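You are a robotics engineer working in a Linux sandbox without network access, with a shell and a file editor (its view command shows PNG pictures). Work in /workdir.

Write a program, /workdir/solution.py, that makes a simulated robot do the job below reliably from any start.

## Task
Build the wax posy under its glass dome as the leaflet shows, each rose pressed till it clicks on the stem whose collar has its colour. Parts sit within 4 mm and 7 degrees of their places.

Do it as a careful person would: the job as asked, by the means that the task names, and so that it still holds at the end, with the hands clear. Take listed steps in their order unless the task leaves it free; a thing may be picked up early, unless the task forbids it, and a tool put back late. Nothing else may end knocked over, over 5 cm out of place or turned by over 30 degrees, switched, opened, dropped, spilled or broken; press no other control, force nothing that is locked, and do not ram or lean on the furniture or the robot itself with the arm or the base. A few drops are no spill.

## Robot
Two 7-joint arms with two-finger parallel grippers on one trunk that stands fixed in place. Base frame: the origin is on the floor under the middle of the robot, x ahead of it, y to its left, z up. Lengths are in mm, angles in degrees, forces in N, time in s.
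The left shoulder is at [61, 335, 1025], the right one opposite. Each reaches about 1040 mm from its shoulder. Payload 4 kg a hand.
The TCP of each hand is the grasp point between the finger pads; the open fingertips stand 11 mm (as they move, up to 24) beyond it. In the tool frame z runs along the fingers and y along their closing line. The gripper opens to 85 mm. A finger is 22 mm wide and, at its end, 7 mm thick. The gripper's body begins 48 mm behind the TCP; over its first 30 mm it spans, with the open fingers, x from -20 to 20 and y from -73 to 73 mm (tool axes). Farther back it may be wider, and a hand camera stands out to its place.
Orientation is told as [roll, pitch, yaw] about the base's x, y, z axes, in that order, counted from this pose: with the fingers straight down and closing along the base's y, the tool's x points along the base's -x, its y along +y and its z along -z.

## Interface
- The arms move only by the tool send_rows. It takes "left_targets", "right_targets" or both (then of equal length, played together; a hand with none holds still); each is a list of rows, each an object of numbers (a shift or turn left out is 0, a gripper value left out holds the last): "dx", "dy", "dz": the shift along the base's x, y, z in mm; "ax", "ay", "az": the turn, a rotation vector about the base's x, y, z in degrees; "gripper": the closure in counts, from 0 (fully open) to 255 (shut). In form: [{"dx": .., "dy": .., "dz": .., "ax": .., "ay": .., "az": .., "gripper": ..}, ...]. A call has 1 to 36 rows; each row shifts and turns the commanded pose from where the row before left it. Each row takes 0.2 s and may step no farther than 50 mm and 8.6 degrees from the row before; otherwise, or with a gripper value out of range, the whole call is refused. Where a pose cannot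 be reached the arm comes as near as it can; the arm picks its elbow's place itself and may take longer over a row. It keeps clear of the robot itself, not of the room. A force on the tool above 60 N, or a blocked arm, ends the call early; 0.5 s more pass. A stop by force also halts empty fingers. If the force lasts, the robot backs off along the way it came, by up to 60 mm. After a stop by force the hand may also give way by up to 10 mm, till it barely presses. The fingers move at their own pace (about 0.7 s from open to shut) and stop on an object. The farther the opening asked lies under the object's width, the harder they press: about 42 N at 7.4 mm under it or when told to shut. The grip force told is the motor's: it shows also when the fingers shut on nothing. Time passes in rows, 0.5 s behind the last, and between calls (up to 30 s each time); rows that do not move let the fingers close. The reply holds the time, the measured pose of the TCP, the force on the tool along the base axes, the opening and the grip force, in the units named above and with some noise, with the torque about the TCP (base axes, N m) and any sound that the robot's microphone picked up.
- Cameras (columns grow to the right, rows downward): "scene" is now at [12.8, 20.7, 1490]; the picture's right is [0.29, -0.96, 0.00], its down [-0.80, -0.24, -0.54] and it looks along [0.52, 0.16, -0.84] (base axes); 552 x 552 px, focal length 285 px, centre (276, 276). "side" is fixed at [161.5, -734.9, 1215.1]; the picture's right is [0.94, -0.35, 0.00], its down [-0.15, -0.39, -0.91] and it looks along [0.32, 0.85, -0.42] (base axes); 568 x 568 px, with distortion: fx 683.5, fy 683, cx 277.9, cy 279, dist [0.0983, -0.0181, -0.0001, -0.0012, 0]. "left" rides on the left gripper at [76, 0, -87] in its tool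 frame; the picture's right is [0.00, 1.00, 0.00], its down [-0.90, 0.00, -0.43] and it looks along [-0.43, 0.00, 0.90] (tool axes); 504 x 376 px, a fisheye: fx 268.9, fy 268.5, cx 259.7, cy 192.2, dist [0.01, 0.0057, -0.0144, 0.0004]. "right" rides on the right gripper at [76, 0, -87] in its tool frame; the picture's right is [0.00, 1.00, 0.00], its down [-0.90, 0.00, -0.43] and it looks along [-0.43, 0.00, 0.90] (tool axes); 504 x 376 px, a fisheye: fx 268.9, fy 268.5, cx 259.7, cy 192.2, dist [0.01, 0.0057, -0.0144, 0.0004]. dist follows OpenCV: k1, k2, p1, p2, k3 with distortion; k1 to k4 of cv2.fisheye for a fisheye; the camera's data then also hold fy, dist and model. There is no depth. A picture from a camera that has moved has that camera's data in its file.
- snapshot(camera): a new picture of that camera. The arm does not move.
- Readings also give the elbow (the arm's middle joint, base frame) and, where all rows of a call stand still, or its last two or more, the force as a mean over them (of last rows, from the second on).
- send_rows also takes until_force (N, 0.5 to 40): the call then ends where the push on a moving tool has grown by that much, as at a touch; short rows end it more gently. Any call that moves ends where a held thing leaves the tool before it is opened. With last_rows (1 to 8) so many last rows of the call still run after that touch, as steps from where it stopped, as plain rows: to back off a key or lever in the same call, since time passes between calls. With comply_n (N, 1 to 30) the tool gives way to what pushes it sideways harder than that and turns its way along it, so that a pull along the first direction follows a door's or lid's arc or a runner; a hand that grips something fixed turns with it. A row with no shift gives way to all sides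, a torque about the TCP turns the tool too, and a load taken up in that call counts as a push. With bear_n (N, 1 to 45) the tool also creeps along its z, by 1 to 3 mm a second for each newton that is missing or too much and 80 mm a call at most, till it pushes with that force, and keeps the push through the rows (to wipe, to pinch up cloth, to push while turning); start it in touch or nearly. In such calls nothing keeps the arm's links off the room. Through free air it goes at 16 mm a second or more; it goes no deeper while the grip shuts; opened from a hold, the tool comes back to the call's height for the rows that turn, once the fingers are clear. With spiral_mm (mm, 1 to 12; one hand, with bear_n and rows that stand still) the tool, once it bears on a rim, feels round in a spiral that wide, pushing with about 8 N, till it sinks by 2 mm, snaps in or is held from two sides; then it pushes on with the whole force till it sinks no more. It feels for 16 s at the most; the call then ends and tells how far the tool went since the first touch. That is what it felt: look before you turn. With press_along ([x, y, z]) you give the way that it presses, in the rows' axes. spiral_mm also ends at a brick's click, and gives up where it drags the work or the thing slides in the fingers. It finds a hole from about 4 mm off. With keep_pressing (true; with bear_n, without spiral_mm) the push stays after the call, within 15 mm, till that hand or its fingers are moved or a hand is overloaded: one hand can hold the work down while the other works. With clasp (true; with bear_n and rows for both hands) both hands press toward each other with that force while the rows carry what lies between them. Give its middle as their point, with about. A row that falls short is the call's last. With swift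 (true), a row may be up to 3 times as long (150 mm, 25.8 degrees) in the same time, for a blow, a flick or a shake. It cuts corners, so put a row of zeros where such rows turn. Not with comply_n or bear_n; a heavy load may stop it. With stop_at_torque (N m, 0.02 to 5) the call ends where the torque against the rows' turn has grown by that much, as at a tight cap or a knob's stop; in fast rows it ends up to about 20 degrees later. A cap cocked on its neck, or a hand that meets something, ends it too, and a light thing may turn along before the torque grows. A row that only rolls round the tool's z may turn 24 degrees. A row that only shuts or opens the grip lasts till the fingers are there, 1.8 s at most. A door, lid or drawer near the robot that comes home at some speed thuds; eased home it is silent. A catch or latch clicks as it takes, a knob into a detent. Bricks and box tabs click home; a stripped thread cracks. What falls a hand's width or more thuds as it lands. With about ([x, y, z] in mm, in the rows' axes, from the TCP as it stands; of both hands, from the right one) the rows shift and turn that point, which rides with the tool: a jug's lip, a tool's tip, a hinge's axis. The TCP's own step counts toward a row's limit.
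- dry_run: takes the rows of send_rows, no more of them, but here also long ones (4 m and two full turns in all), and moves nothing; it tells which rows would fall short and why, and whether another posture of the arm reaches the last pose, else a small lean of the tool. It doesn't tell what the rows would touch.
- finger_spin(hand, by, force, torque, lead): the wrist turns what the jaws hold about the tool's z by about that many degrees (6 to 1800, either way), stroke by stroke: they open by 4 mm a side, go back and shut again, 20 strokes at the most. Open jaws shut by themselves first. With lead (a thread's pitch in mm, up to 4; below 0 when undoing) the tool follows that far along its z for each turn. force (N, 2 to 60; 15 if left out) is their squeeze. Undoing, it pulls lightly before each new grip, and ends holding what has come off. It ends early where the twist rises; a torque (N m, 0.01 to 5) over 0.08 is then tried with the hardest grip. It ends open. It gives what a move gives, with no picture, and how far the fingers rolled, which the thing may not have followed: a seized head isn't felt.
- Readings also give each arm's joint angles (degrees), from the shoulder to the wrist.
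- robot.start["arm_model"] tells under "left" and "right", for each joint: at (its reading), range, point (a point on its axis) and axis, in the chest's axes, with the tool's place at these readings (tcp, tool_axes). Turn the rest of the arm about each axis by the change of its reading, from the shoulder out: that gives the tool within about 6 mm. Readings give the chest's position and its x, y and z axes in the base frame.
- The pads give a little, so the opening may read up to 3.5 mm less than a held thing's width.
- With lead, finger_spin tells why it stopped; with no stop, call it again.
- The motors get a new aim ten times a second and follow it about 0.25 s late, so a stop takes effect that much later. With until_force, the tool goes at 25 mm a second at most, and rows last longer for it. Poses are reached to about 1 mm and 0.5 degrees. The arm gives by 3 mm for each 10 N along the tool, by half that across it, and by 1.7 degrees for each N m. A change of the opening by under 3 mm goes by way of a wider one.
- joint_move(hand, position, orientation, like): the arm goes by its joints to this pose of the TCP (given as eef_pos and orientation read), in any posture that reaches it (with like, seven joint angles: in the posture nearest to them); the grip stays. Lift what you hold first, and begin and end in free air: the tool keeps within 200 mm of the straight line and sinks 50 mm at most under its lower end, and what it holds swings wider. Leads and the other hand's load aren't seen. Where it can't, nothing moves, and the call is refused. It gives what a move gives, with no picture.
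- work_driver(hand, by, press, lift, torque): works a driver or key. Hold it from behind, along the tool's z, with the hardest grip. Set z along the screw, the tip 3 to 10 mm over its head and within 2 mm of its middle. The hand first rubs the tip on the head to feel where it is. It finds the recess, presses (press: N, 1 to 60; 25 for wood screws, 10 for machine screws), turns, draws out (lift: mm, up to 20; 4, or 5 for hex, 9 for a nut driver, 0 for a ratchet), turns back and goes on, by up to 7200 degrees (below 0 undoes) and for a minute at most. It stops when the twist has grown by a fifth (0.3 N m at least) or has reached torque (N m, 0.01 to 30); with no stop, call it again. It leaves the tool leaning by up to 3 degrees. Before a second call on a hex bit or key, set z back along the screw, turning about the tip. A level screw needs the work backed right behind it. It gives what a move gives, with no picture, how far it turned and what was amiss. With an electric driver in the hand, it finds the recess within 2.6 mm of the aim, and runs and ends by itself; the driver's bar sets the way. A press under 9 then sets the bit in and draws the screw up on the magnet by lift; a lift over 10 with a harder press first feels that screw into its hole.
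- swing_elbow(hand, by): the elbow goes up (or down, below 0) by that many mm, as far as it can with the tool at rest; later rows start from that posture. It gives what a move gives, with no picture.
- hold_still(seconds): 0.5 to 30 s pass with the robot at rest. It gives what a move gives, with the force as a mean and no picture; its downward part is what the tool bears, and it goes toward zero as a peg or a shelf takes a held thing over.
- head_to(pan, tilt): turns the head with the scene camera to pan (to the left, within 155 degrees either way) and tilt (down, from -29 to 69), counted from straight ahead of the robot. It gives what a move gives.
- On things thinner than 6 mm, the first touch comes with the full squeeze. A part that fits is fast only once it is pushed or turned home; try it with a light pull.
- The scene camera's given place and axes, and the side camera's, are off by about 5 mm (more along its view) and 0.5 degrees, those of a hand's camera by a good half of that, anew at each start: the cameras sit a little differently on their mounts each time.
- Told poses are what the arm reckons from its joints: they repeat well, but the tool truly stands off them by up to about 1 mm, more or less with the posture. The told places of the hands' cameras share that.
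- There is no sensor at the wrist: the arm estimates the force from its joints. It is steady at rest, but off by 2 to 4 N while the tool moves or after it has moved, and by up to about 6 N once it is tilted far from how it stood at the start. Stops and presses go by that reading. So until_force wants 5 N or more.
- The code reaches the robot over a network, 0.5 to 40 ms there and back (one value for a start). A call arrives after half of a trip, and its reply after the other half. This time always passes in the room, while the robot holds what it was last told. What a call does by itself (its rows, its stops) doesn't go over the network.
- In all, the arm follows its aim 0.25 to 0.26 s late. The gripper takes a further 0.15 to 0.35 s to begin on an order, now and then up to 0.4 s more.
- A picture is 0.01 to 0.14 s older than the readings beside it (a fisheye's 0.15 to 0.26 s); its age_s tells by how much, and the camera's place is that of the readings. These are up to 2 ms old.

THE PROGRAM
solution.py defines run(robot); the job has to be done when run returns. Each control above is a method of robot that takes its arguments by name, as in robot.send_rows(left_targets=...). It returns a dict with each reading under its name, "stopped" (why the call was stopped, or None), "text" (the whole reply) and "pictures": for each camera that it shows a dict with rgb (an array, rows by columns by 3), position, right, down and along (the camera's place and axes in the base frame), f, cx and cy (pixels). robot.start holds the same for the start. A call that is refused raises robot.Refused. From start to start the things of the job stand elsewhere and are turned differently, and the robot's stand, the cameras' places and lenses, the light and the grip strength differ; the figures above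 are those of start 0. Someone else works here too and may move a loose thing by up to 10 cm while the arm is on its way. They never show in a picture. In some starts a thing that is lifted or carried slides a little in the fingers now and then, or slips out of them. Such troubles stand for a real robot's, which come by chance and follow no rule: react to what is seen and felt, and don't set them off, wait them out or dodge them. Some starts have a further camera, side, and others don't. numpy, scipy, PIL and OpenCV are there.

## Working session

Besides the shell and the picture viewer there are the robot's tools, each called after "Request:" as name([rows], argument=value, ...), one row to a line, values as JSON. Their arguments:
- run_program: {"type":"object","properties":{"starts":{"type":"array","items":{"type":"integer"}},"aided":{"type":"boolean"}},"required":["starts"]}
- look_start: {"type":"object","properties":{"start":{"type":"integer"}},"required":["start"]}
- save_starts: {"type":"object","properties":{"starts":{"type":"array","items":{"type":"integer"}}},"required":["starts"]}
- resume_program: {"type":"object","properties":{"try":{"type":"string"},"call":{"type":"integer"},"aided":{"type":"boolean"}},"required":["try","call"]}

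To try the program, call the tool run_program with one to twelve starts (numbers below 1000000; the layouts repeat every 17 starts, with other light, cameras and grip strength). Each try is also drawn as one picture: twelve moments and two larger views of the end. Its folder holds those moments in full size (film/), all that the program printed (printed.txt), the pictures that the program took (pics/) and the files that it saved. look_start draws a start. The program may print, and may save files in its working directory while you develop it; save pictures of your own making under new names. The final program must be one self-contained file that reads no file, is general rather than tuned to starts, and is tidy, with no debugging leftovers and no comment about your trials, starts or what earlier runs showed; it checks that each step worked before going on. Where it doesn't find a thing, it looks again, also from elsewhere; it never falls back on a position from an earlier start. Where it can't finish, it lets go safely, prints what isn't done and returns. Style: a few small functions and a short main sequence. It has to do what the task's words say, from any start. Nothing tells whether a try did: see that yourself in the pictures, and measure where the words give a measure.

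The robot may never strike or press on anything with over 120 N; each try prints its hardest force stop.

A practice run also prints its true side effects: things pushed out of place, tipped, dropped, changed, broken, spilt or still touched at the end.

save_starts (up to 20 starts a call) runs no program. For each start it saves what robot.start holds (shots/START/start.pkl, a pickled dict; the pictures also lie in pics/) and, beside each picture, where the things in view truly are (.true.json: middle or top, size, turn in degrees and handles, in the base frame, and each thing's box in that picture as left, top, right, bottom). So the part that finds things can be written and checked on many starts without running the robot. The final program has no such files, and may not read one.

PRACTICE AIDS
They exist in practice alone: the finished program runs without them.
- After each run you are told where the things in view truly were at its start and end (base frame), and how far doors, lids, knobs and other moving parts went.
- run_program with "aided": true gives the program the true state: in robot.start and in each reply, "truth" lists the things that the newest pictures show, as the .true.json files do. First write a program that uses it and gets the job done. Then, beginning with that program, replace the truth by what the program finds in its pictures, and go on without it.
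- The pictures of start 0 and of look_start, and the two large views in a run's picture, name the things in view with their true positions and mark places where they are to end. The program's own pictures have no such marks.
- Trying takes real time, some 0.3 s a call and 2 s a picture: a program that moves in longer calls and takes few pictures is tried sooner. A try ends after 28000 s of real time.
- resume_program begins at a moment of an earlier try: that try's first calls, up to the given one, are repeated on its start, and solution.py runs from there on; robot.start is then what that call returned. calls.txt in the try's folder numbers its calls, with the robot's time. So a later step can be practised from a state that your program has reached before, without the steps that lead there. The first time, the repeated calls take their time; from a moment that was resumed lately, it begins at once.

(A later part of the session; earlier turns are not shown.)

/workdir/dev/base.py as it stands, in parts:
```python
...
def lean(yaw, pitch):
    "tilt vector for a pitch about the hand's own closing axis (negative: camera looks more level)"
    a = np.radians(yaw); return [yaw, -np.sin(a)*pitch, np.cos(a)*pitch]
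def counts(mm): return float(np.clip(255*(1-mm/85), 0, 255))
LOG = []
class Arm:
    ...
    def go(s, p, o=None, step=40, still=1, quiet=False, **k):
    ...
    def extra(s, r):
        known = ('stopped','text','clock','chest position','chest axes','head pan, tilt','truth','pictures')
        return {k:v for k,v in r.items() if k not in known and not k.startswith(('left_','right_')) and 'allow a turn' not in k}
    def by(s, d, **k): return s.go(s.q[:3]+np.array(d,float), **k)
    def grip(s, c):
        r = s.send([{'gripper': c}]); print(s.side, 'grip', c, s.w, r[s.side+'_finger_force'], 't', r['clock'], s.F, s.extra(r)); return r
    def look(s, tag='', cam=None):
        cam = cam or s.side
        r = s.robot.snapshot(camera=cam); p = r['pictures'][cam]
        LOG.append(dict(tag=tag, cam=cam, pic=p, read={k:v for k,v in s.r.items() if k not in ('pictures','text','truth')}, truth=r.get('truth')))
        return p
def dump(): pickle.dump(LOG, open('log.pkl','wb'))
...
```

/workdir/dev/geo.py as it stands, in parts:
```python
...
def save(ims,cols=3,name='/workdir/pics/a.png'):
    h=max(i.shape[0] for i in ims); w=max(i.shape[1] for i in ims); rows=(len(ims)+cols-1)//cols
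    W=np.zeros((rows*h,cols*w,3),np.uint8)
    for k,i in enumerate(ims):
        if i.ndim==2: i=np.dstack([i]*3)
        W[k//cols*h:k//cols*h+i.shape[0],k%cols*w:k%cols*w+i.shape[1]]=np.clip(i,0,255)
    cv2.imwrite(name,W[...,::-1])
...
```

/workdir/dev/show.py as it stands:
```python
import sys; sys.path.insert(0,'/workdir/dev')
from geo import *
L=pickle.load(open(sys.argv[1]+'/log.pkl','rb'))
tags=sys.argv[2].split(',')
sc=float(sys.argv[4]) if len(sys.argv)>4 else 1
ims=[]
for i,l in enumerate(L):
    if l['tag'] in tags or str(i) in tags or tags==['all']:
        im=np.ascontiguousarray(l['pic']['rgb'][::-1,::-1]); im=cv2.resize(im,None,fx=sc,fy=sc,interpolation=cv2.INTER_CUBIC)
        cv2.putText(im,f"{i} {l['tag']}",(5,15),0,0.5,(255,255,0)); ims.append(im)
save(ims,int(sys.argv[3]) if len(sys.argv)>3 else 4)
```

```bash
cd /workdir; python3 - <<'E'
import sys,json,glob; sys.path.insert(0,'dev')
from geo import *
ims=[]
for s in range(17):
    st=pickle.load(open(f'shots/{s}/start.pkl','rb'))
    for cam in ('left',):
        f=glob.glob(f'shots/{s}/pics/*{cam}.true.json')[0]
        tr=json.load(open(f))
        tr=tr if isinstance(tr,list) else tr.get('things',tr)
        d=[t for t in tr if 'dome' in t['name']]
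        if s==0: print(d)
        im=np.ascontiguousarray(st['pictures'][cam]['rgb'][::-1,::-1])
        cv2.putText(im,f"{s}",(5,15),0,0.5,(255,255,0)); ims.append(im)
save(ims[:12],4)
E
```

```text
[{'name': 'glass dome', 'centre': [400.0, 353.0, 831.0], 'size': [117.0, 117.0, 183.0], 'yaw': 123.0, 'tilt': 0, 'foot_top_z': [740.0, 923.0], 'box': [386, 53, 516, 168]}]
```

View /workdir/pics/a.png

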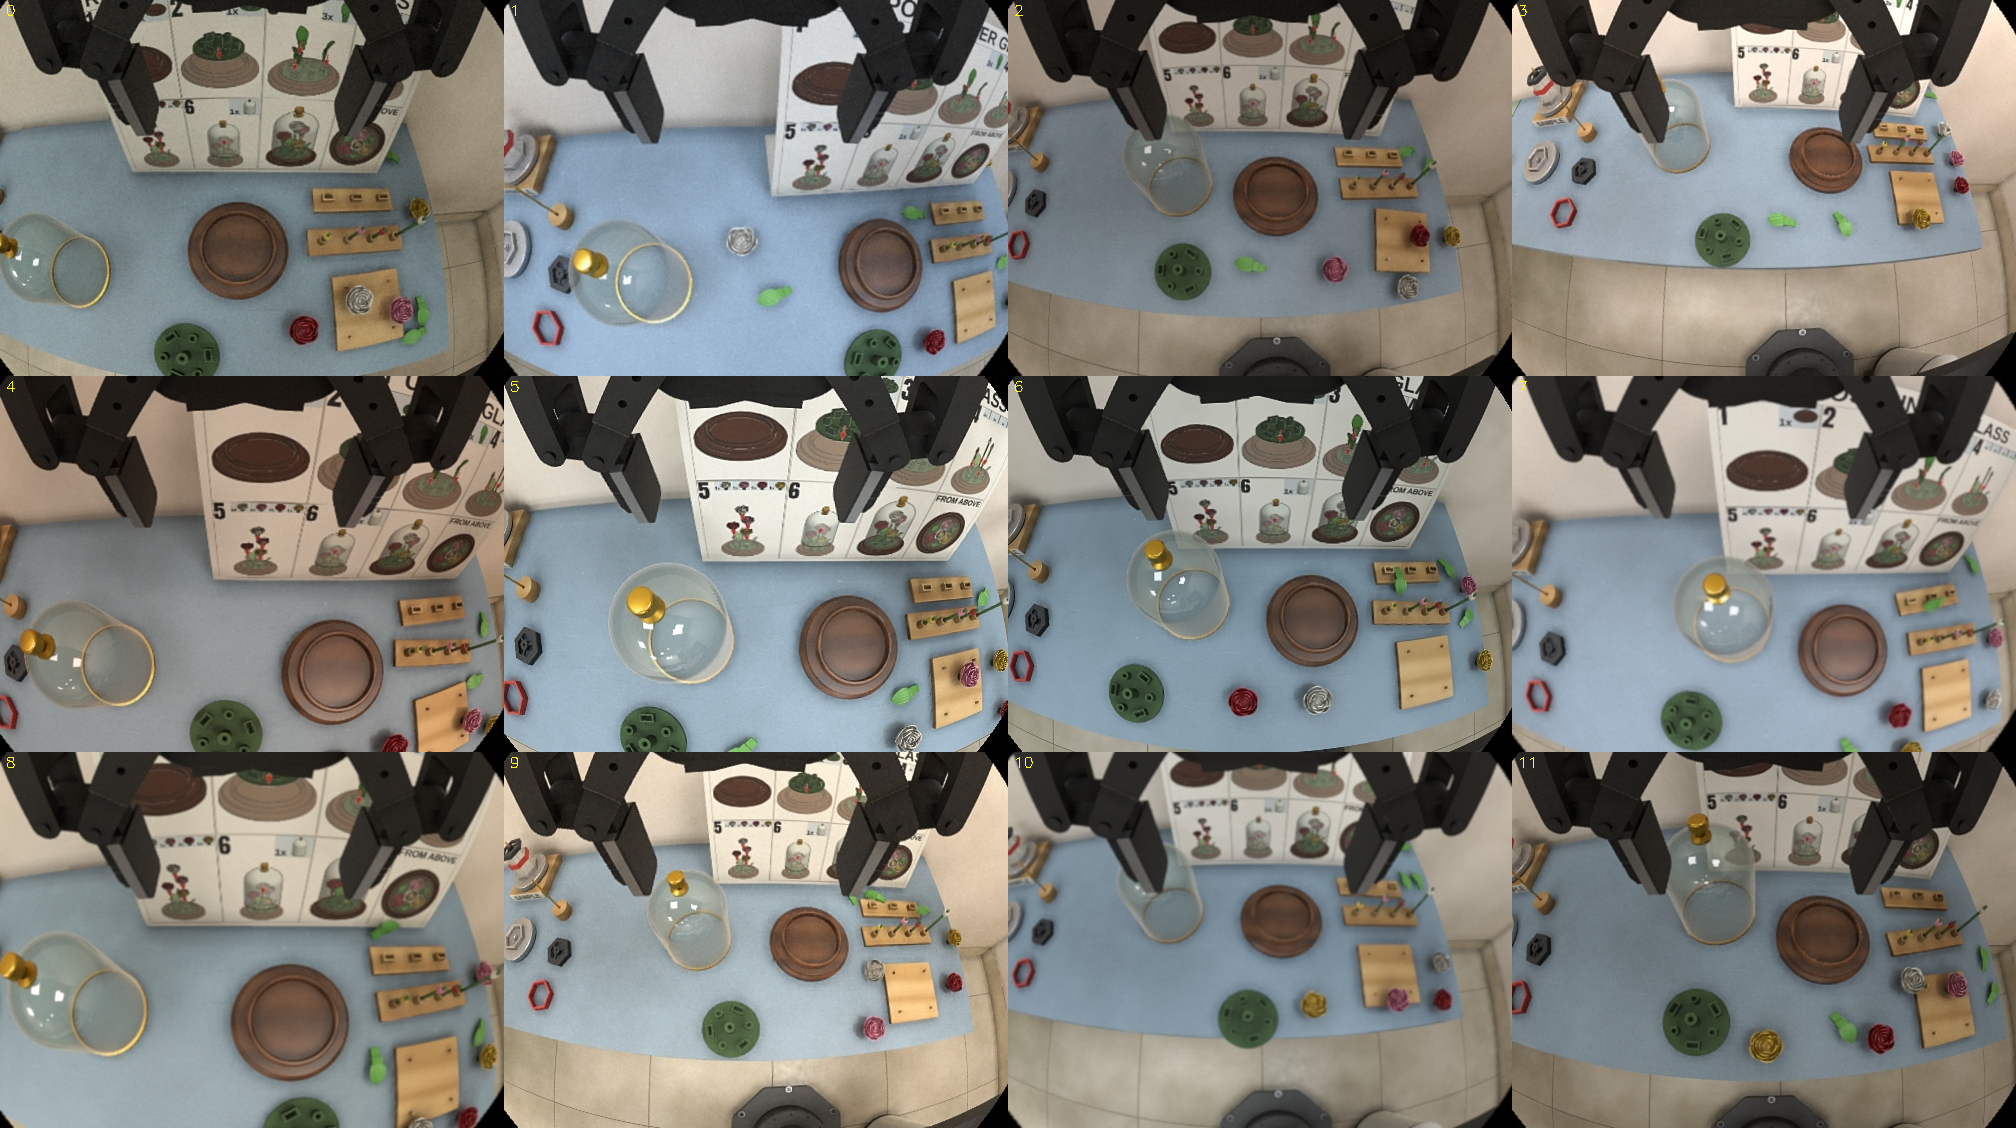

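View /workdir/start0/pics/000_side.png

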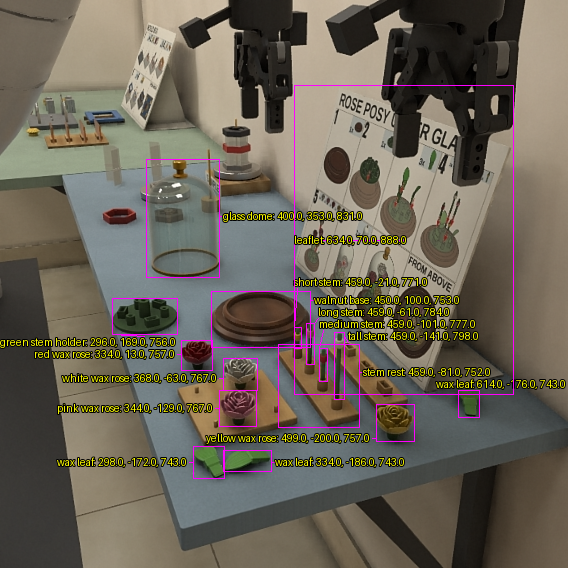

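```bash
cd /workdir; cat dev/base.py > solution.py; cat >> solution.py <<'E'
def run(robot):
    t0=time.time(); rng=np.random.default_rng()
    L, R = Arm(robot,'left'), Arm(robot,'right')
    import builtins; out=[]; pr=lambda *a: out.append(' '.join(map(str,a)))
    globals()['print']=lambda *a,**k:None
    def see(A,tag,*names):
        A.look(tag); return [(t['name'][:6],t['centre'],t['yaw'],t['tilt']) for t in LOG[-1]['truth'] if any(n in t['name'] for n in names)]
    def ex(A,r): return {k[:40]:str(v)[:150] for k,v in A.extra(r).items() if 'stopped in' not in k}
    R.go([330,-420,1000],lean(-90,0))
    L.go([309,73,900],lean(74,0)); L.grip(counts(26)); L.go([309,73,783]); L.grip(255); L.by([0,0,60])
    L.go([450,50,843],lean(60,0)); L.go([450,50,812])
    L.go([450,50,790],until_force=20,step=5); L.grip(counts(34)); L.by([0,0,60],still=3); L.look('placed')
    L.go([450,50,1020]);L.go([300,330,1020],lean(90,0))
    seats={'short':240,'medium':120,'long':0,'tall':None}; lens={'short':42,'medium':55,'long':68,'tall':97}
    at=lambda a:np.array([450,50.])+(0 if a is None else 29*np.array([np.cos(np.radians(a)),np.sin(np.radians(a))]))
    for n,p in (('short',(460,-67)),('medium',(459,-147)),('long',(460,-107)),('tall',(458,-187))):
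        ln=lens[n]
        R.go([*p,920],lean(-90,0)); R.grip(counts(20)); R.go([*p,750+ln+7],still=2); R.grip(255); R.go([*p,930],still=3); R.look('stemheld')
        a=seats[n]; c=at(a)
        yaw=-90 if a is None else {240:-30,120:-150,0:-90}[a]
        z=764+ln+7
        R.go([*c,z+80],lean(yaw,0)); R.go([*c,z+(32 if a is None else 16)],still=3); R.look('stemover')
        r=R.go([*c,z-6],until_force=10,step=3)
        R.grip(counts(18)); R.by([0,0,70],still=3); R.look('stemdone')
    for n,col,p,A,y0,yaw in (('short','yellow',(632,-255),R,-90,-120),('medium','red',(317,-23),R,-90,-240),('long','pink',(330,-249),R,-90,-180),('tall','white',(490,259),L,90,90)):
        if A is L: R.go([*R.q[:2],1000]); R.go([330,-420,1000],lean(-90,0)); L.go([*p,1020],lean(y0,0))
        A.go([*A.q[:2],max(A.q[2],930)]); A.go([*p,930],lean(y0,0)); A.grip(counts(52)); A.go([*p,830],still=3); A.look('rosepre'); A.go([*p,778],still=2)
        r=A.grip(255); w=A.w; A.go([*p,940],still=3); A.look('roseheld')
        c=at(seats[n]); z=764+lens[n]-8+38
        an=rng.uniform(0,6.28); off=rng.choice([0,1.5,2.5])*np.array([np.cos(an),np.sin(an)])
        A.go([*c,940],lean(yaw,0)); A.go([*(c+off),z+14],still=3); s=see(A,'roseover',col,n)
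        pr(col,'w',w,'off',off.round(1),s); F0=A.F.copy()
        for k in range(12):
            r=A.go([*(c+off),z+6-1.5*k],still=2); e=ex(A,r)
            pr('  ',6-1.5*k,(A.p-[*c,z]).round(1),(A.F-F0).round(1),e or '')
            if e or A.F[2]-F0[2]>30: break
        pr(see(A,'rosein',col,n))
        A.by([0,0,1.5]); A.grip(counts(48)); A.by([0,0,60],still=3); pr(see(A,'rosedone',col,n,'holder'))
    L.go([431,387,1020],lean(90,0)); L.grip(counts(40)); L.by([0,0,-40],still=3); L.look('domepre'); L.go([431,387,929],still=3); L.look('domepre'); r=L.grip(255); pr('knob',L.w,r['left_finger_force'])
    F0=L.F.copy(); L.by([0,0,170],still=4); pr('dome F',L.F-F0,L.w,see(L,'domeheld','dome'))
    L.go([450,50,1099],still=3); L.look('domeover'); L.go([450,50,990],still=3); pr(see(L,'domeover','dome')); r=L.go([450,50,935],until_force=8,step=4); pr(L.p,ex(L,r),see(L,'domein','dome'))
    L.grip(counts(40)); L.by([0,0,80],still=3); pr(see(L,'domedone','dome','rose','stem'))
    dump(); open('out.txt','w').write('\n'.join(out)); builtins.print('wall',time.time()-t0)
E
```

```text
(no output)
```

Request:
run_program(starts=[1,35,52], aided=true)

```text
start 1: the program ran to its end; ended at 201 s after 159 calls; force stops 2, the hardest at 71 N; side effects: po rose white on the floor; picture: runs/009_start1/film.png
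truly, at the start (base frame, mm): green stem holder middle [309.0, 73.0, 756.0], turned 164.0 degrees; short stem middle [460.0, -67.0, 771.0], turned -91.0 degrees; medium stem middle [459.0, -147.0, 777.0], turned -91.0 degrees; long stem middle [460.0, -107.0, 784.0], turned -91.0 degrees; tall stem middle [458.0, -187.0, 798.0], turned -91.0 degrees; wax leaf middle [414.0, -246.0, 743.0], turned 17.0 degrees; wax leaf middle [417.0, 215.0, 743.0], turned 20.0 degrees; wax leaf middle [528.0, -27.0, 743.0], turned -8.0 degrees; glass dome middle [431.0, 387.0, 831.0], turned -145.0 degrees; yellow wax rose middle [632.0, -255.0, 757.0], turned -63.0 degrees; red wax rose middle [317.0, -23.0, 757.0], turned 163.0 degrees; pink wax rose middle [330.0, -249.0, 757.0], turned -52.0 degrees; white wax rose middle [490.0, 259.0, 757.0], turned -36.0 degrees; stem rest middle [459.0, -127.0, 752.0], turned -91.0 degrees; rose rest middle [350.0, -140.0, 749.0], turned -90.0 degrees; leaflet middle [632.0, 9.0, 888.0], turned -87.0 degrees
truly, at the end (base frame, mm): green stem holder middle [450.0, 50.0, 774.0], turned 149.0 degrees; short stem middle [435.0, 25.0, 785.0], turned -54.0 degrees; medium stem middle [435.0, 74.0, 792.0], turned -153.0 degrees; long stem middle [481.0, 49.0, 798.0], turned -91.0 degrees; tall stem middle [449.0, 50.0, 813.0], turned -89.0 degrees; wax leaf middle [414.0, -246.0, 743.0], turned 17.0 degrees; wax leaf middle [417.0, 215.0, 743.0], turned 20.0 degrees; wax leaf middle [528.0, -27.0, 743.0], turned -8.0 degrees; glass dome middle [450.0, 51.0, 849.0], turned -145.0 degrees; yellow wax rose middle [632.0, -255.0, 757.0], turned -63.0 degrees; red wax rose middle [274.0, 167.0, 757.0], turned 89.0 degrees; pink wax rose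 middle [450.0, 93.0, 791.0], turned -158.0 degrees; white wax rose middle [298.0, 74.0, 14.0], turned 59.0 degrees; leaflet middle [639.0, 8.0, 888.0], turned -89.0 degrees; walnut base middle [450.0, 50.0, 753.0], turned -90.0 degrees; stem rest middle [458.0, -128.0, 752.0], turned -91.0 degrees
wall 158.0594391822815

start 35: the program ran to its end; ended at 199 s after 159 calls; force stops 2, the hardest at 91 N; side effects: none; picture: runs/009_start35/film.png
truly, at the start (base frame, mm): green stem holder middle [309.0, 73.0, 756.0], turned 164.0 degrees; short stem middle [460.0, -67.0, 771.0], turned -91.0 degrees; medium stem middle [459.0, -147.0, 777.0], turned -91.0 degrees; long stem middle [460.0, -107.0, 784.0], turned -91.0 degrees; tall stem middle [458.0, -187.0, 798.0], turned -91.0 degrees; wax leaf middle [414.0, -246.0, 743.0], turned 17.0 degrees; wax leaf middle [417.0, 215.0, 743.0], turned 20.0 degrees; wax leaf middle [528.0, -27.0, 743.0], turned -8.0 degrees; glass dome middle [430.0, 387.0, 831.0], turned -145.0 degrees; yellow wax rose middle [632.0, -254.0, 757.0], turned -63.0 degrees; red wax rose middle [317.0, -23.0, 757.0], turned 163.0 degrees; pink wax rose middle [330.0, -249.0, 757.0], turned -52.0 degrees; white wax rose middle [490.0, 260.0, 757.0], turned -36.0 degrees; stem rest middle [459.0, -127.0, 752.0], turned -91.0 degrees; leaflet middle [632.0, 9.0, 888.0], turned -87.0 degrees; rose rest middle [350.0, -140.0, 749.0], turned -90.0 degrees
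truly, at the end (base frame, mm): green stem holder middle [450.0, 49.0, 774.0], turned 150.0 degrees; short stem middle [435.0, 25.0, 785.0], turned -32.0 degrees; medium stem middle [437.0, 75.0, 792.0], turned -151.0 degrees; long stem middle [478.0, 50.0, 798.0], turned -92.0 degrees; tall stem middle [450.0, 50.0, 812.0], turned -91.0 degrees; wax leaf middle [414.0, -246.0, 743.0], turned 17.0 degrees; wax leaf middle [417.0, 215.0, 743.0], turned 20.0 degrees; wax leaf middle [528.0, -27.0, 743.0], turned -8.0 degrees; glass dome middle [449.0, 51.0, 849.0], turned -145.0 degrees; yellow wax rose middle [632.0, -254.0, 757.0], turned -63.0 degrees; red wax rose middle [438.0, 76.0, 829.0], turned 17.0 degrees; pink wax rose middle [475.0, 50.0, 842.0], turned -154.0 degrees; white wax rose middle [450.0, 50.0, 871.0], turned -39.0 degrees; leaflet middle [642.0, 8.0, 888.0], turned -90.0 degrees; walnut base middle [450.0, 50.0, 753.0], turned -90.0 degrees; stem rest middle [458.0, -128.0, 752.0], turned -91.0 degrees
wall 152.95508122444153

start 52: the program ran to its end; ended at 205 s after 159 calls; force stops 2, the hardest at 68 N; side effects: none; picture: runs/009_start52/film.png
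truly, at the start (base frame, mm): green stem holder middle [309.0, 73.0, 756.0], turned 164.0 degrees; short stem middle [460.0, -67.0, 771.0], turned -91.0 degrees; medium stem middle [459.0, -147.0, 777.0], turned -91.0 degrees; long stem middle [460.0, -107.0, 784.0], turned -91.0 degrees; tall stem middle [458.0, -187.0, 798.0], turned -91.0 degrees; wax leaf middle [414.0, -246.0, 743.0], turned 17.0 degrees; wax leaf middle [417.0, 215.0, 743.0], turned 20.0 degrees; wax leaf middle [528.0, -27.0, 743.0], turned -8.0 degrees; glass dome middle [431.0, 387.0, 831.0], turned -145.0 degrees; yellow wax rose middle [632.0, -255.0, 757.0], turned -63.0 degrees; red wax rose middle [317.0, -23.0, 757.0], turned 163.0 degrees; pink wax rose middle [330.0, -249.0, 757.0], turned -52.0 degrees; white wax rose middle [490.0, 259.0, 757.0], turned -36.0 degrees; leaflet middle [632.0, 9.0, 888.0], turned -87.0 degrees; stem rest middle [459.0, -127.0, 752.0], turned -91.0 degrees; leaf rest middle [525.0, -135.0, 751.0], turned -90.0 degrees
truly, at the end (base frame, mm): green stem holder middle [450.0, 49.0, 774.0], turned 150.0 degrees; short stem middle [436.0, 24.0, 785.0], turned -32.0 degrees; medium stem middle [437.0, 73.0, 792.0], turned -157.0 degrees; long stem middle [480.0, 51.0, 798.0], turned -90.0 degrees; tall stem middle [449.0, 49.0, 812.0], turned -89.0 degrees; wax leaf middle [414.0, -246.0, 743.0], turned 17.0 degrees; wax leaf middle [417.0, 215.0, 743.0], turned 20.0 degrees; wax leaf middle [528.0, -27.0, 743.0], turned -8.0 degrees; glass dome middle [450.0, 65.0, 855.0], turned -146.0 degrees; yellow wax rose middle [632.0, -255.0, 757.0], turned -63.0 degrees; red wax rose middle [443.0, 98.0, 786.0], turned 26.0 degrees; pink wax rose middle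 [472.0, 57.0, 841.0], turned -135.0 degrees; white wax rose middle [447.0, 50.0, 871.0], turned -38.0 degrees; leaflet middle [642.0, 9.0, 888.0], turned -90.0 degrees; walnut base middle [450.0, 50.0, 753.0], turned -90.0 degrees; stem rest middle [459.0, -129.0, 752.0], turned -92.0 degrees
wall 158.4324243068695
```

```bash
cd /workdir; for s in 1 35 52; do echo; echo == $s; cat runs/009_start$s/out.txt; done
```

```text
== 1
yellow w 0.0 off [ 2.3 -1. ] [('short ', [435.0, 25.0, 785.0], -54.0, 0), ('yellow', [632.0, -255.0, 757.0], -63.0, 0)]
   6.0 [3.9 1.  7. ] [-1.9 -0.9  1.2] {'stops so far': '2, the hardest at 71 N'}
[('short ', [435.0, 25.0, 785.0], -54.0, 0), ('yellow', [632.0, -255.0, 757.0], -63.0, 0)]
[('green ', [450.0, 50.0, 774.0], 149.0, 0), ('short ', [435.0, 25.0, 785.0], -54.0, 0), ('yellow', [632.0, -255.0, 757.0], -63.0, 0)]
red w 38.4 off [-1.4 -0.5] [('medium', [437.0, 75.0, 792.0], -152.0, 3), ('red wa', [435.0, 78.0, 842.0], 14.0, 2)]
   6.0 [-0.5  2.3  7.8] [ 0.7 -0.4  1.3] {'stops so far': '2, the hardest at 71 N'}
[('medium', [437.0, 76.0, 791.0], -152.0, 4), ('red wa', [435.0, 78.0, 835.0], 14.0, 2)]
[('green ', [450.0, 50.0, 774.0], 149.0, 0), ('medium', [436.0, 75.0, 791.0], -152.0, 0), ('red wa', [274.0, 167.0, 757.0], 89.0, 180)]
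pink w 38.8 off [-1.3  0.7] [('long s', [479.0, 49.0, 798.0], -91.0, 0), ('pink w', [475.0, 53.0, 856.0], -153.0, 3)]
   6.0 [-0.7  3.6  7.2] [-0.4  0.6 -0.6] {'stops so far': '2, the hardest at 71 N'}
[('long s', [479.0, 49.0, 798.0], -92.0, 1), ('pink w', [475.0, 53.0, 848.0], -153.0, 3)]
[('green ', [450.0, 50.0, 774.0], 149.0, 0), ('long s', [479.0, 51.0, 798.0], -91.0, 4), ('pink w', [472.0, 59.0, 841.0], -146.0, 41)]
white w 38.1 off [0.7 1.3] [('tall s', [449.0, 50.0, 813.0], -89.0, 2), ('white ', [451.0, 52.0, 884.0], -36.0, 0)]
   6.0 [1.1 1.4 7.3] [-0.3  0.4  3.9] {'stops so far': '2, the hardest at 71 N'}
[('tall s', [449.0, 50.0, 812.0], -89.0, 2), ('white ', [451.0, 52.0, 877.0], -36.0, 0)]
[('green ', [450.0, 50.0, 774.0], 149.0, 0), ('tall s', [449.0, 50.0, 813.0], -89.0, 2), ('white ', [297.0, 77.0, 14.0], 52.0, 56)]
knob 22.0 30.6
dome F [ 2.2  0.9 -2.6] 22.0 [('glass ', [430.0, 387.0, 1001.0], -145.0, 0)]
[('glass ', [450.0, 51.0, 893.0], -145.0, 0)]
[449.4  51.2 946.4] {'stops so far': '2, the hardest at 71 N'} [('glass ', [450.0, 51.0, 850.0], -145.0, 0)]
[('green ', [450.0, 50.0, 774.0], 149.0, 0), ('short ', [435.0, 25.0, 785.0], -54.0, 0), ('medium', [435.0, 74.0, 792.0], -153.0, 4), ('long s', [481.0, 49.0, 798.0], -91.0, 3), ('tall s', [449.0, 50.0, 813.0], -89.0, 2), ('glass ', [450.0, 51.0, 849.0], -145.0, 0), ('yellow', [632.0, -255.0, 757.0], -63.0, 0), ('red wa', [274.0, 167.0, 757.0], 89.0, 180), ('pink w', [450.0, 93.0, 791.0], -158.0, 144), ('white ', [298.0, 74.0, 14.0], 59.0, 57), ('stem r', [458.0, -128.0, 752.0], -91.0, 0)]
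== 35
yellow w 0.0 off [-1.5  0.4] [('short ', [435.0, 25.0, 785.0], -32.0, 0), ('yellow', [632.0, -254.0, 757.0], -63.0, 0)]
   6.0 [0.6 1.6 6.4] [ 0.4 -0.5  0.4] {'stops so far': '2, the hardest at 91 N'}
[('short ', [435.0, 25.0, 785.0], -32.0, 0), ('yellow', [632.0, -254.0, 757.0], -63.0, 0)]
[('green ', [450.0, 49.0, 774.0], 150.0, 0), ('short ', [435.0, 25.0, 785.0], -32.0, 0), ('yellow', [632.0, -254.0, 757.0], -63.0, 0)]
red w 38.4 off [ 1.  -1.1] [('medium', [436.0, 74.0, 791.0], -151.0, 0), ('red wa', [438.0, 75.0, 842.0], 14.0, 1)]
   6.0 [1.8 0.5 6.3] [ 0.  -0.7 -0.5] {'stops so far': '2, the hardest at 91 N'}
[('medium', [436.0, 74.0, 792.0], -151.0, 2), ('red wa', [438.0, 75.0, 833.0], 14.0, 1)]
[('green ', [450.0, 49.0, 774.0], 150.0, 0), ('medium', [437.0, 75.0, 792.0], -151.0, 3), ('red wa', [438.0, 76.0, 829.0], 17.0, 3)]
pink w 38.9 off [-1.4 -0.5] [('long s', [479.0, 49.0, 798.0], -91.0, 0), ('pink w', [477.0, 49.0, 855.0], -155.0, 5)]
   6.0 [-1.3  1.   6.6] [ 1.  -0.5  0. ] {'stops so far': '2, the hardest at 91 N'}
[('long s', [478.0, 49.0, 798.0], -91.0, 2), ('pink w', [476.0, 50.0, 847.0], -155.0, 5)]
[('green ', [450.0, 49.0, 774.0], 150.0, 0), ('long s', [478.0, 50.0, 798.0], -92.0, 3), ('pink w', [475.0, 50.0, 842.0], -154.0, 3)]
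white w 37.9 off [ 1.1 -1. ] [('tall s', [450.0, 50.0, 812.0], -91.0, 0), ('white ', [450.0, 50.0, 885.0], -37.0, 6)]
   6.0 [ 1.6 -1.   5.9] [-0.3  0.4  0.8] {'stops so far': '2, the hardest at 91 N'}
[('tall s', [450.0, 50.0, 812.0], -91.0, 0), ('white ', [450.0, 50.0, 877.0], -37.0, 6)]
[('green ', [450.0, 49.0, 774.0], 150.0, 0), ('tall s', [450.0, 50.0, 812.0], -91.0, 1), ('white ', [450.0, 50.0, 871.0], -39.0, 1)]
knob 21.6 31.6
dome F [ 1.8 -0.7 -4.5] 21.6 [('glass ', [431.0, 387.0, 1001.0], -145.0, 0)]
[('glass ', [450.0, 51.0, 893.0], -145.0, 0)]
[449.9  51.2 946.3] {'stops so far': '2, the hardest at 91 N'} [('glass ', [449.0, 51.0, 850.0], -145.0, 0)]
[('green ', [450.0, 49.0, 774.0], 150.0, 0), ('short ', [435.0, 25.0, 785.0], -32.0, 0), ('medium', [437.0, 75.0, 792.0], -151.0, 3), ('long s', [478.0, 50.0, 798.0], -92.0, 3), ('tall s', [450.0, 50.0, 812.0], -91.0, 1), ('glass ', [449.0, 51.0, 849.0], -145.0, 0), ('yellow', [632.0, -254.0, 757.0], -63.0, 0), ('red wa', [438.0, 76.0, 829.0], 17.0, 3), ('pink w', [475.0, 50.0, 842.0], -154.0, 3), ('white ', [450.0, 50.0, 871.0], -39.0, 1), ('stem r', [458.0, -128.0, 752.0], -91.0, 0)]
== 52
yellow w 0.0 off [ 1.9 -1.7] [('short ', [436.0, 26.0, 785.0], -33.0, 0), ('yellow', [632.0, -255.0, 757.0], -63.0, 0)]
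   6.0 [ 2.6 -0.5  6.2] [-0.3 -0.1  0.8] {'stops so far': '2, the hardest at 68 N'}
[('short ', [436.0, 26.0, 785.0], -33.0, 0), ('yellow', [632.0, -255.0, 757.0], -63.0, 0)]
[('green ', [451.0, 50.0, 774.0], 149.0, 0), ('short ', [436.0, 26.0, 785.0], -33.0, 0), ('yellow', [632.0, -255.0, 757.0], -63.0, 0)]
red w 38.4 off [-0.  0.] [('medium', [436.0, 76.0, 791.0], -152.0, 0), ('red wa', [436.0, 78.0, 843.0], 14.0, 1)]
   6.0 [0.3 2.2 7. ] [-0.8  0.4  5.3] {'stops so far': '2, the hardest at 68 N'}
[('medium', [437.0, 76.0, 791.0], -152.0, 1), ('red wa', [436.0, 79.0, 836.0], 14.0, 1)]
[('green ', [451.0, 50.0, 774.0], 149.0, 0), ('medium', [436.0, 77.0, 792.0], -152.0, 4), ('red wa', [432.0, 85.0, 828.0], 12.0, 32)]
pink w 38.9 off [0. 0.] [('long s', [480.0, 49.0, 798.0], -91.0, 0), ('pink w', [478.0, 51.0, 855.0], -142.0, 0)]
   6.0 [-1.   0.8  7.4] [-0.5  0.1  2.8] {'stops so far': '2, the hardest at 68 N'}
[('long s', [480.0, 49.0, 798.0], -91.0, 0), ('pink w', [477.0, 51.0, 848.0], -142.0, 1)]
[('green ', [451.0, 50.0, 774.0], 149.0, 0), ('long s', [480.0, 51.0, 798.0], -91.0, 3), ('pink w', [472.0, 57.0, 841.0], -137.0, 36)]
white w 37.9 off [0. 0.] [('tall s', [450.0, 50.0, 813.0], -90.0, 2), ('white ', [449.0, 51.0, 884.0], -37.0, 0)]
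   6.0 [-0.9  0.3  6. ] [-0.2 -0.9 -0.6] {'stops so far': '2, the hardest at 68 N'}
[('tall s', [450.0, 50.0, 813.0], -90.0, 2), ('white ', [449.0, 51.0, 876.0], -37.0, 0)]
[('green ', [451.0, 50.0, 774.0], 149.0, 0), ('tall s', [450.0, 50.0, 812.0], -90.0, 2), ('white ', [447.0, 51.0, 871.0], -39.0, 2)]
knob 22.1 21.8
dome F [-1.6 -0.7 -5.9] 22.1 [('glass ', [430.0, 387.0, 1002.0], -145.0, 0)]
[('glass ', [449.0, 53.0, 893.0], -145.0, 1)]
[449.9  50.4 958.1] {'stops so far': '2, the hardest at 68 N'} [('glass ', [450.0, 55.0, 861.0], -145.0, 3)]
[('green ', [450.0, 49.0, 774.0], 150.0, 0), ('short ', [436.0, 24.0, 785.0], -32.0, 0), ('medium', [437.0, 73.0, 792.0], -157.0, 3), ('long s', [480.0, 51.0, 798.0], -90.0, 3), ('tall s', [449.0, 49.0, 812.0], -89.0, 2), ('glass ', [450.0, 65.0, 855.0], -146.0, 6), ('yellow', [632.0, -255.0, 757.0], -63.0, 0), ('red wa', [443.0, 98.0, 786.0], 26.0, 159), ('pink w', [472.0, 57.0, 841.0], -135.0, 37), ('white ', [447.0, 50.0, 871.0], -38.0, 2), ('stem r', [459.0, -129.0, 752.0], -92.0, 0)]
```

```bash
cd /workdir; cut -c1-170 runs/005_start1/printed.txt | head -70; grep -n "stop" runs/009_start35/calls.txt | head; sed -n 1,12p runs/009_start35/calls.txt | cut -c1-250
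```

```text
right go [309.  73. 810. -45.   0.   0.] err [-0.3  0.1  0.5] [-0.1  0.1 -0.1] None t 22.4 F [-0.9 -0.9  0.3] j [ 40  43 -29  98  27  46  53] {}
right go [309.  73. 810. -90.   0.   0.] err [-0.7  0.3  0.4] [-0.1 -0.1 -0.1] None t 24.5 F [-2.8 -3.2  1. ] j [ 47  40 -17  99  16  44  18] {}
right go [ 309.   73.  810. -135.    0.    0.] err [-0.3 -0.2  0.3] [-0.1 -0.1 -0.1] None t 26.7 F [-2.9 -1.4  1.2] j [ 55  39  -5  99   5  42 -17] {}
right go [ 309.   73.  810. -180.    0.    0.] err [-0.8 -0.3  0.3] [0. 0. 0.] None t 28.9 F [-1.7 -0.3  2. ] j [ 63  39   7 100  -7  42 -52] {}
right go [ 309.   73.  810. -225.    0.    0.] err [-0.9 -0.8 -0.5] [-0.1 -0.1 -0. ] None t 31.0 F [-1.6  0.4  1.8] j [ 71  39  20 100 -18  44 -88] {}
right go [ 309.   73.  810. -270.    0.    0.] err [-0.9 -0.4 -0.4] [-0.   0.1 -0. ] None t 33.2 F [-0.9 -0.3  0.6] j [  78   41   31  100  -28   46 -123] {}
right go [ 309.   73.  810. -270.  -25.   -0.] err [-0.2  0.1  0.2] [-0.  -0.  -0.1] None t 34.9 F [-1.4 -0.2 -0.5] j [  83   57   37   74  -17   78 -138] {}
right go [ 309.   73.  810. -180.    0.  -25.] err [-1.3 -1.   0.1] [-0.1  0.  -0. ] None t 38.5 F [-1.6 -2.2  0.6] j [ 93  40  28 112  15  25 -85] {}
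right go [309.  73. 810. -90.  25.   0.] err [-0.9  0.1  0.1] [0.2 0.  0.1] None t 42.0 F [-0.7 -2.5  3.3] j [ 22  40 -37 120  42   9   2] {}
right go [400.  73. 900. -90.   0.   0.] err [-0.6  0.1  0.4] [ 0.1  0.1 -0.1] None t 43.8 F [-2.1  1.8  1.7] j [ 35  40 -26  82  18  63  26] {}
right go [ 400. -150. 1050. -270.   -0.   -0.] err [-0.3 -0.9 -0.6] [ 0.1  0.3 -0.1] None t 49.1 F [-1.   0.   0.3] j [  38   11   13   94   -3   76 -115] {}
right go [ 400.  -150.  1050.  -270.    64.5    0. ] err [-0.4 -0.7 -0.9] [ 0.3  0.1 -0. ] None t 51.7 F [-0.1 -2.5  2.9] j [ -1  21  20 119 -64  88 -36] {}
left go [ 400.  150. 1000.    0.   -0.    0.] err [ 0.1 -0.4 -0.2] [0.  0.  0.2] None t 54.2 F [-0.2  0.7 -1.4] j [  2  16 -32  99   9  67 142] {}
left go [ 400.  150. 1000.   90.   -0.    0.] err [ 0.5 -0.1  0. ] [0. 0. 0.] None t 58.1 F [-0.3  0.1 -0.3] j [ 14  14 -17 100   4  67  58] {}
left go [ 400.    0. 1000.   90.   -0.    0.] err [ 0.7 -0.1  0.5] [ 0.   0.  -0.1] None t 60.4 F [ 0.4  0.1 -0.2] j [ 31  26 -19  83   9  72  38] {}
left grip 170 28.8 0.0 t 62.6 [ 0.5  0.5 -0.2] {}
left grip 255 0.0 24.9 t 64.7 [ 0.3  0.5 -0.3] {}
left go [ 400.    0. 1000.  180.   -0.   -0.] err [ 0.8 -0.1  0.2] [0.  0.  0.1] None t 68.6 F [ 0.5 -1.  -0.8] j [ 44  25   0  83   0  72 -44] {}
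wall 61.178040742874146
1 3.1 s send_rows
2 5.8 s send_rows
3 7.6 s send_rows
4 8.9 s send_rows
5 10.0 s send_rows
6 11.1 s send_rows
7 12.6 s send_rows
8 13.5 s send_rows
9 15.3 s send_rows
10 16.4 s send_rows
11 17.9 s send_rows
12 17.9 s snapshot
```

```bash
cd /workdir; python3 dev/show.py runs/009_start35 stemheld,stemover,stemdone,rosepre,roseheld,roseover,rosedone,domepre,domeheld,domeover,domein,domedone 6 0.66
```

```text
(no output)
```

View /workdir/pics/a.png

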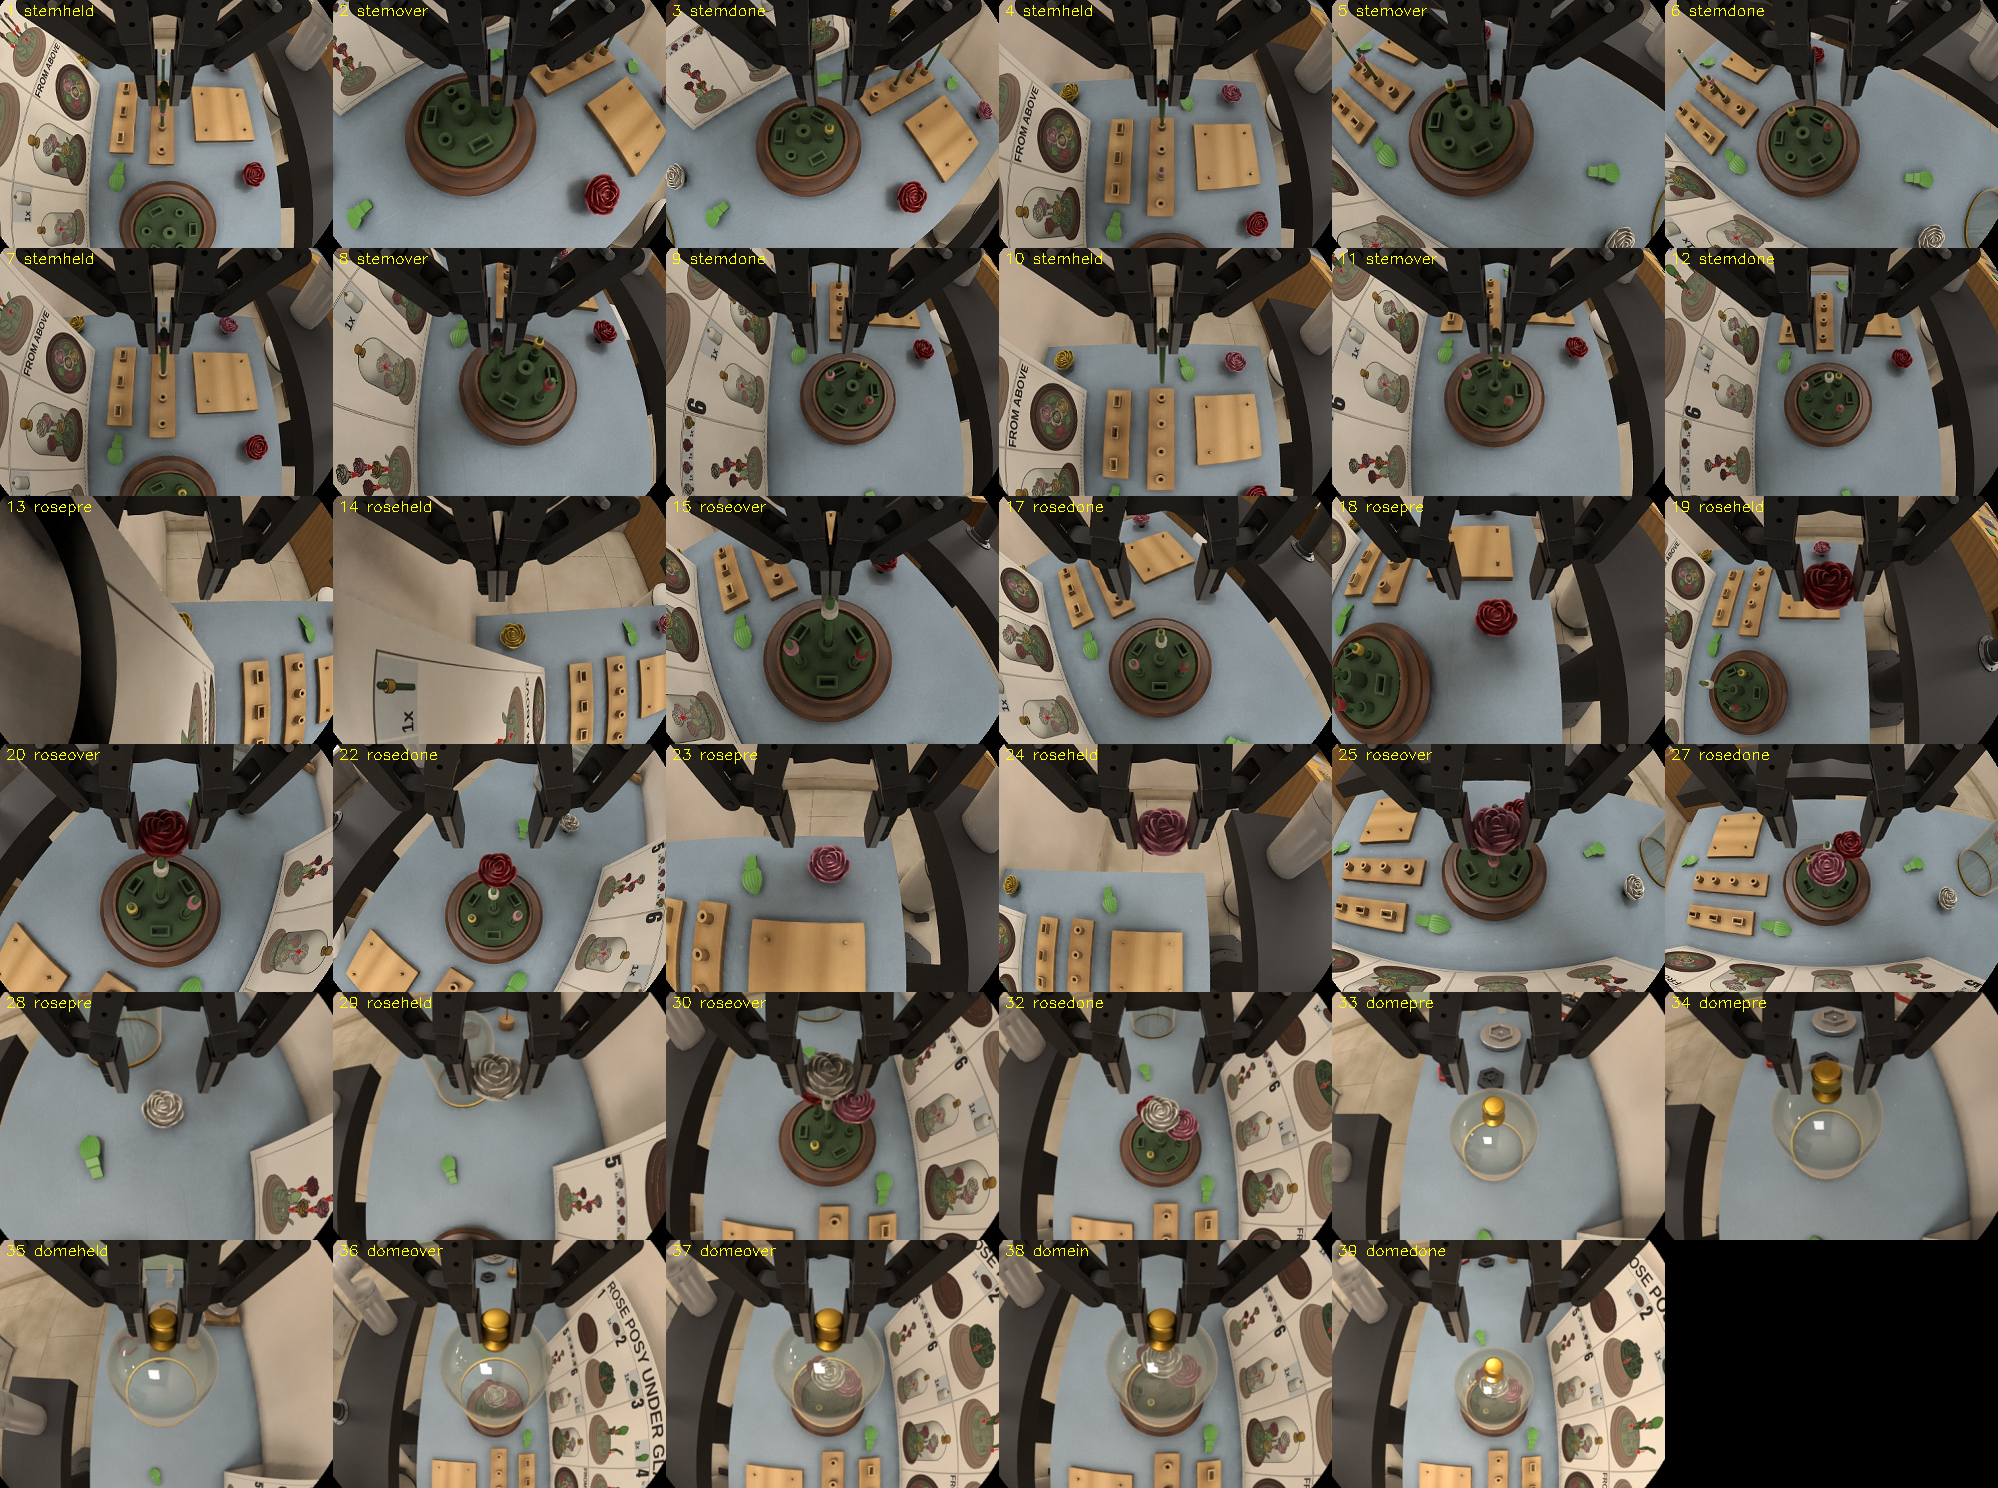

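```bash
cd /workdir; python3 - <<'E'
s=open('solution.py').read()
s=s.replace("if 'stopped in' not in k}","if 'stopped in' not in k and 'so far' not in k}")
s=s.replace("(632,-255),R,-90,-120)","(632,-255),R,-270,-120)")
s=s.replace("A.go([*A.q[:2],max(A.q[2],930)]); A.go([*p,930],lean(y0,0));","A.go([*A.q[:2],max(A.q[2],930)]); A.go([420,p[1],930],lean(y0,0)); A.go([*p,930]);")
s=s.replace("A.go([*c,940],lean(yaw,0)); A.go([*(c+off),z+14],still=3); s=see(A,'roseover',col,n)",
"A.go([420,p[1],940]); A.go([*c,940],lean(yaw,0)); A.go([*(c+off),z+24],still=2); A.q[:2]=A.p[:2]; A.go([*(c+off),z+14],still=3); s=see(A,'roseover',col,n)")
s=s.replace("if e or A.F[2]-F0[2]>30: break","if A.F[2]-F0[2]>28: break")
s=s.replace("for k in range(12):","for k in range(13):")
open('solution.py','w').write(s)
E
```

```text
(no output)
```

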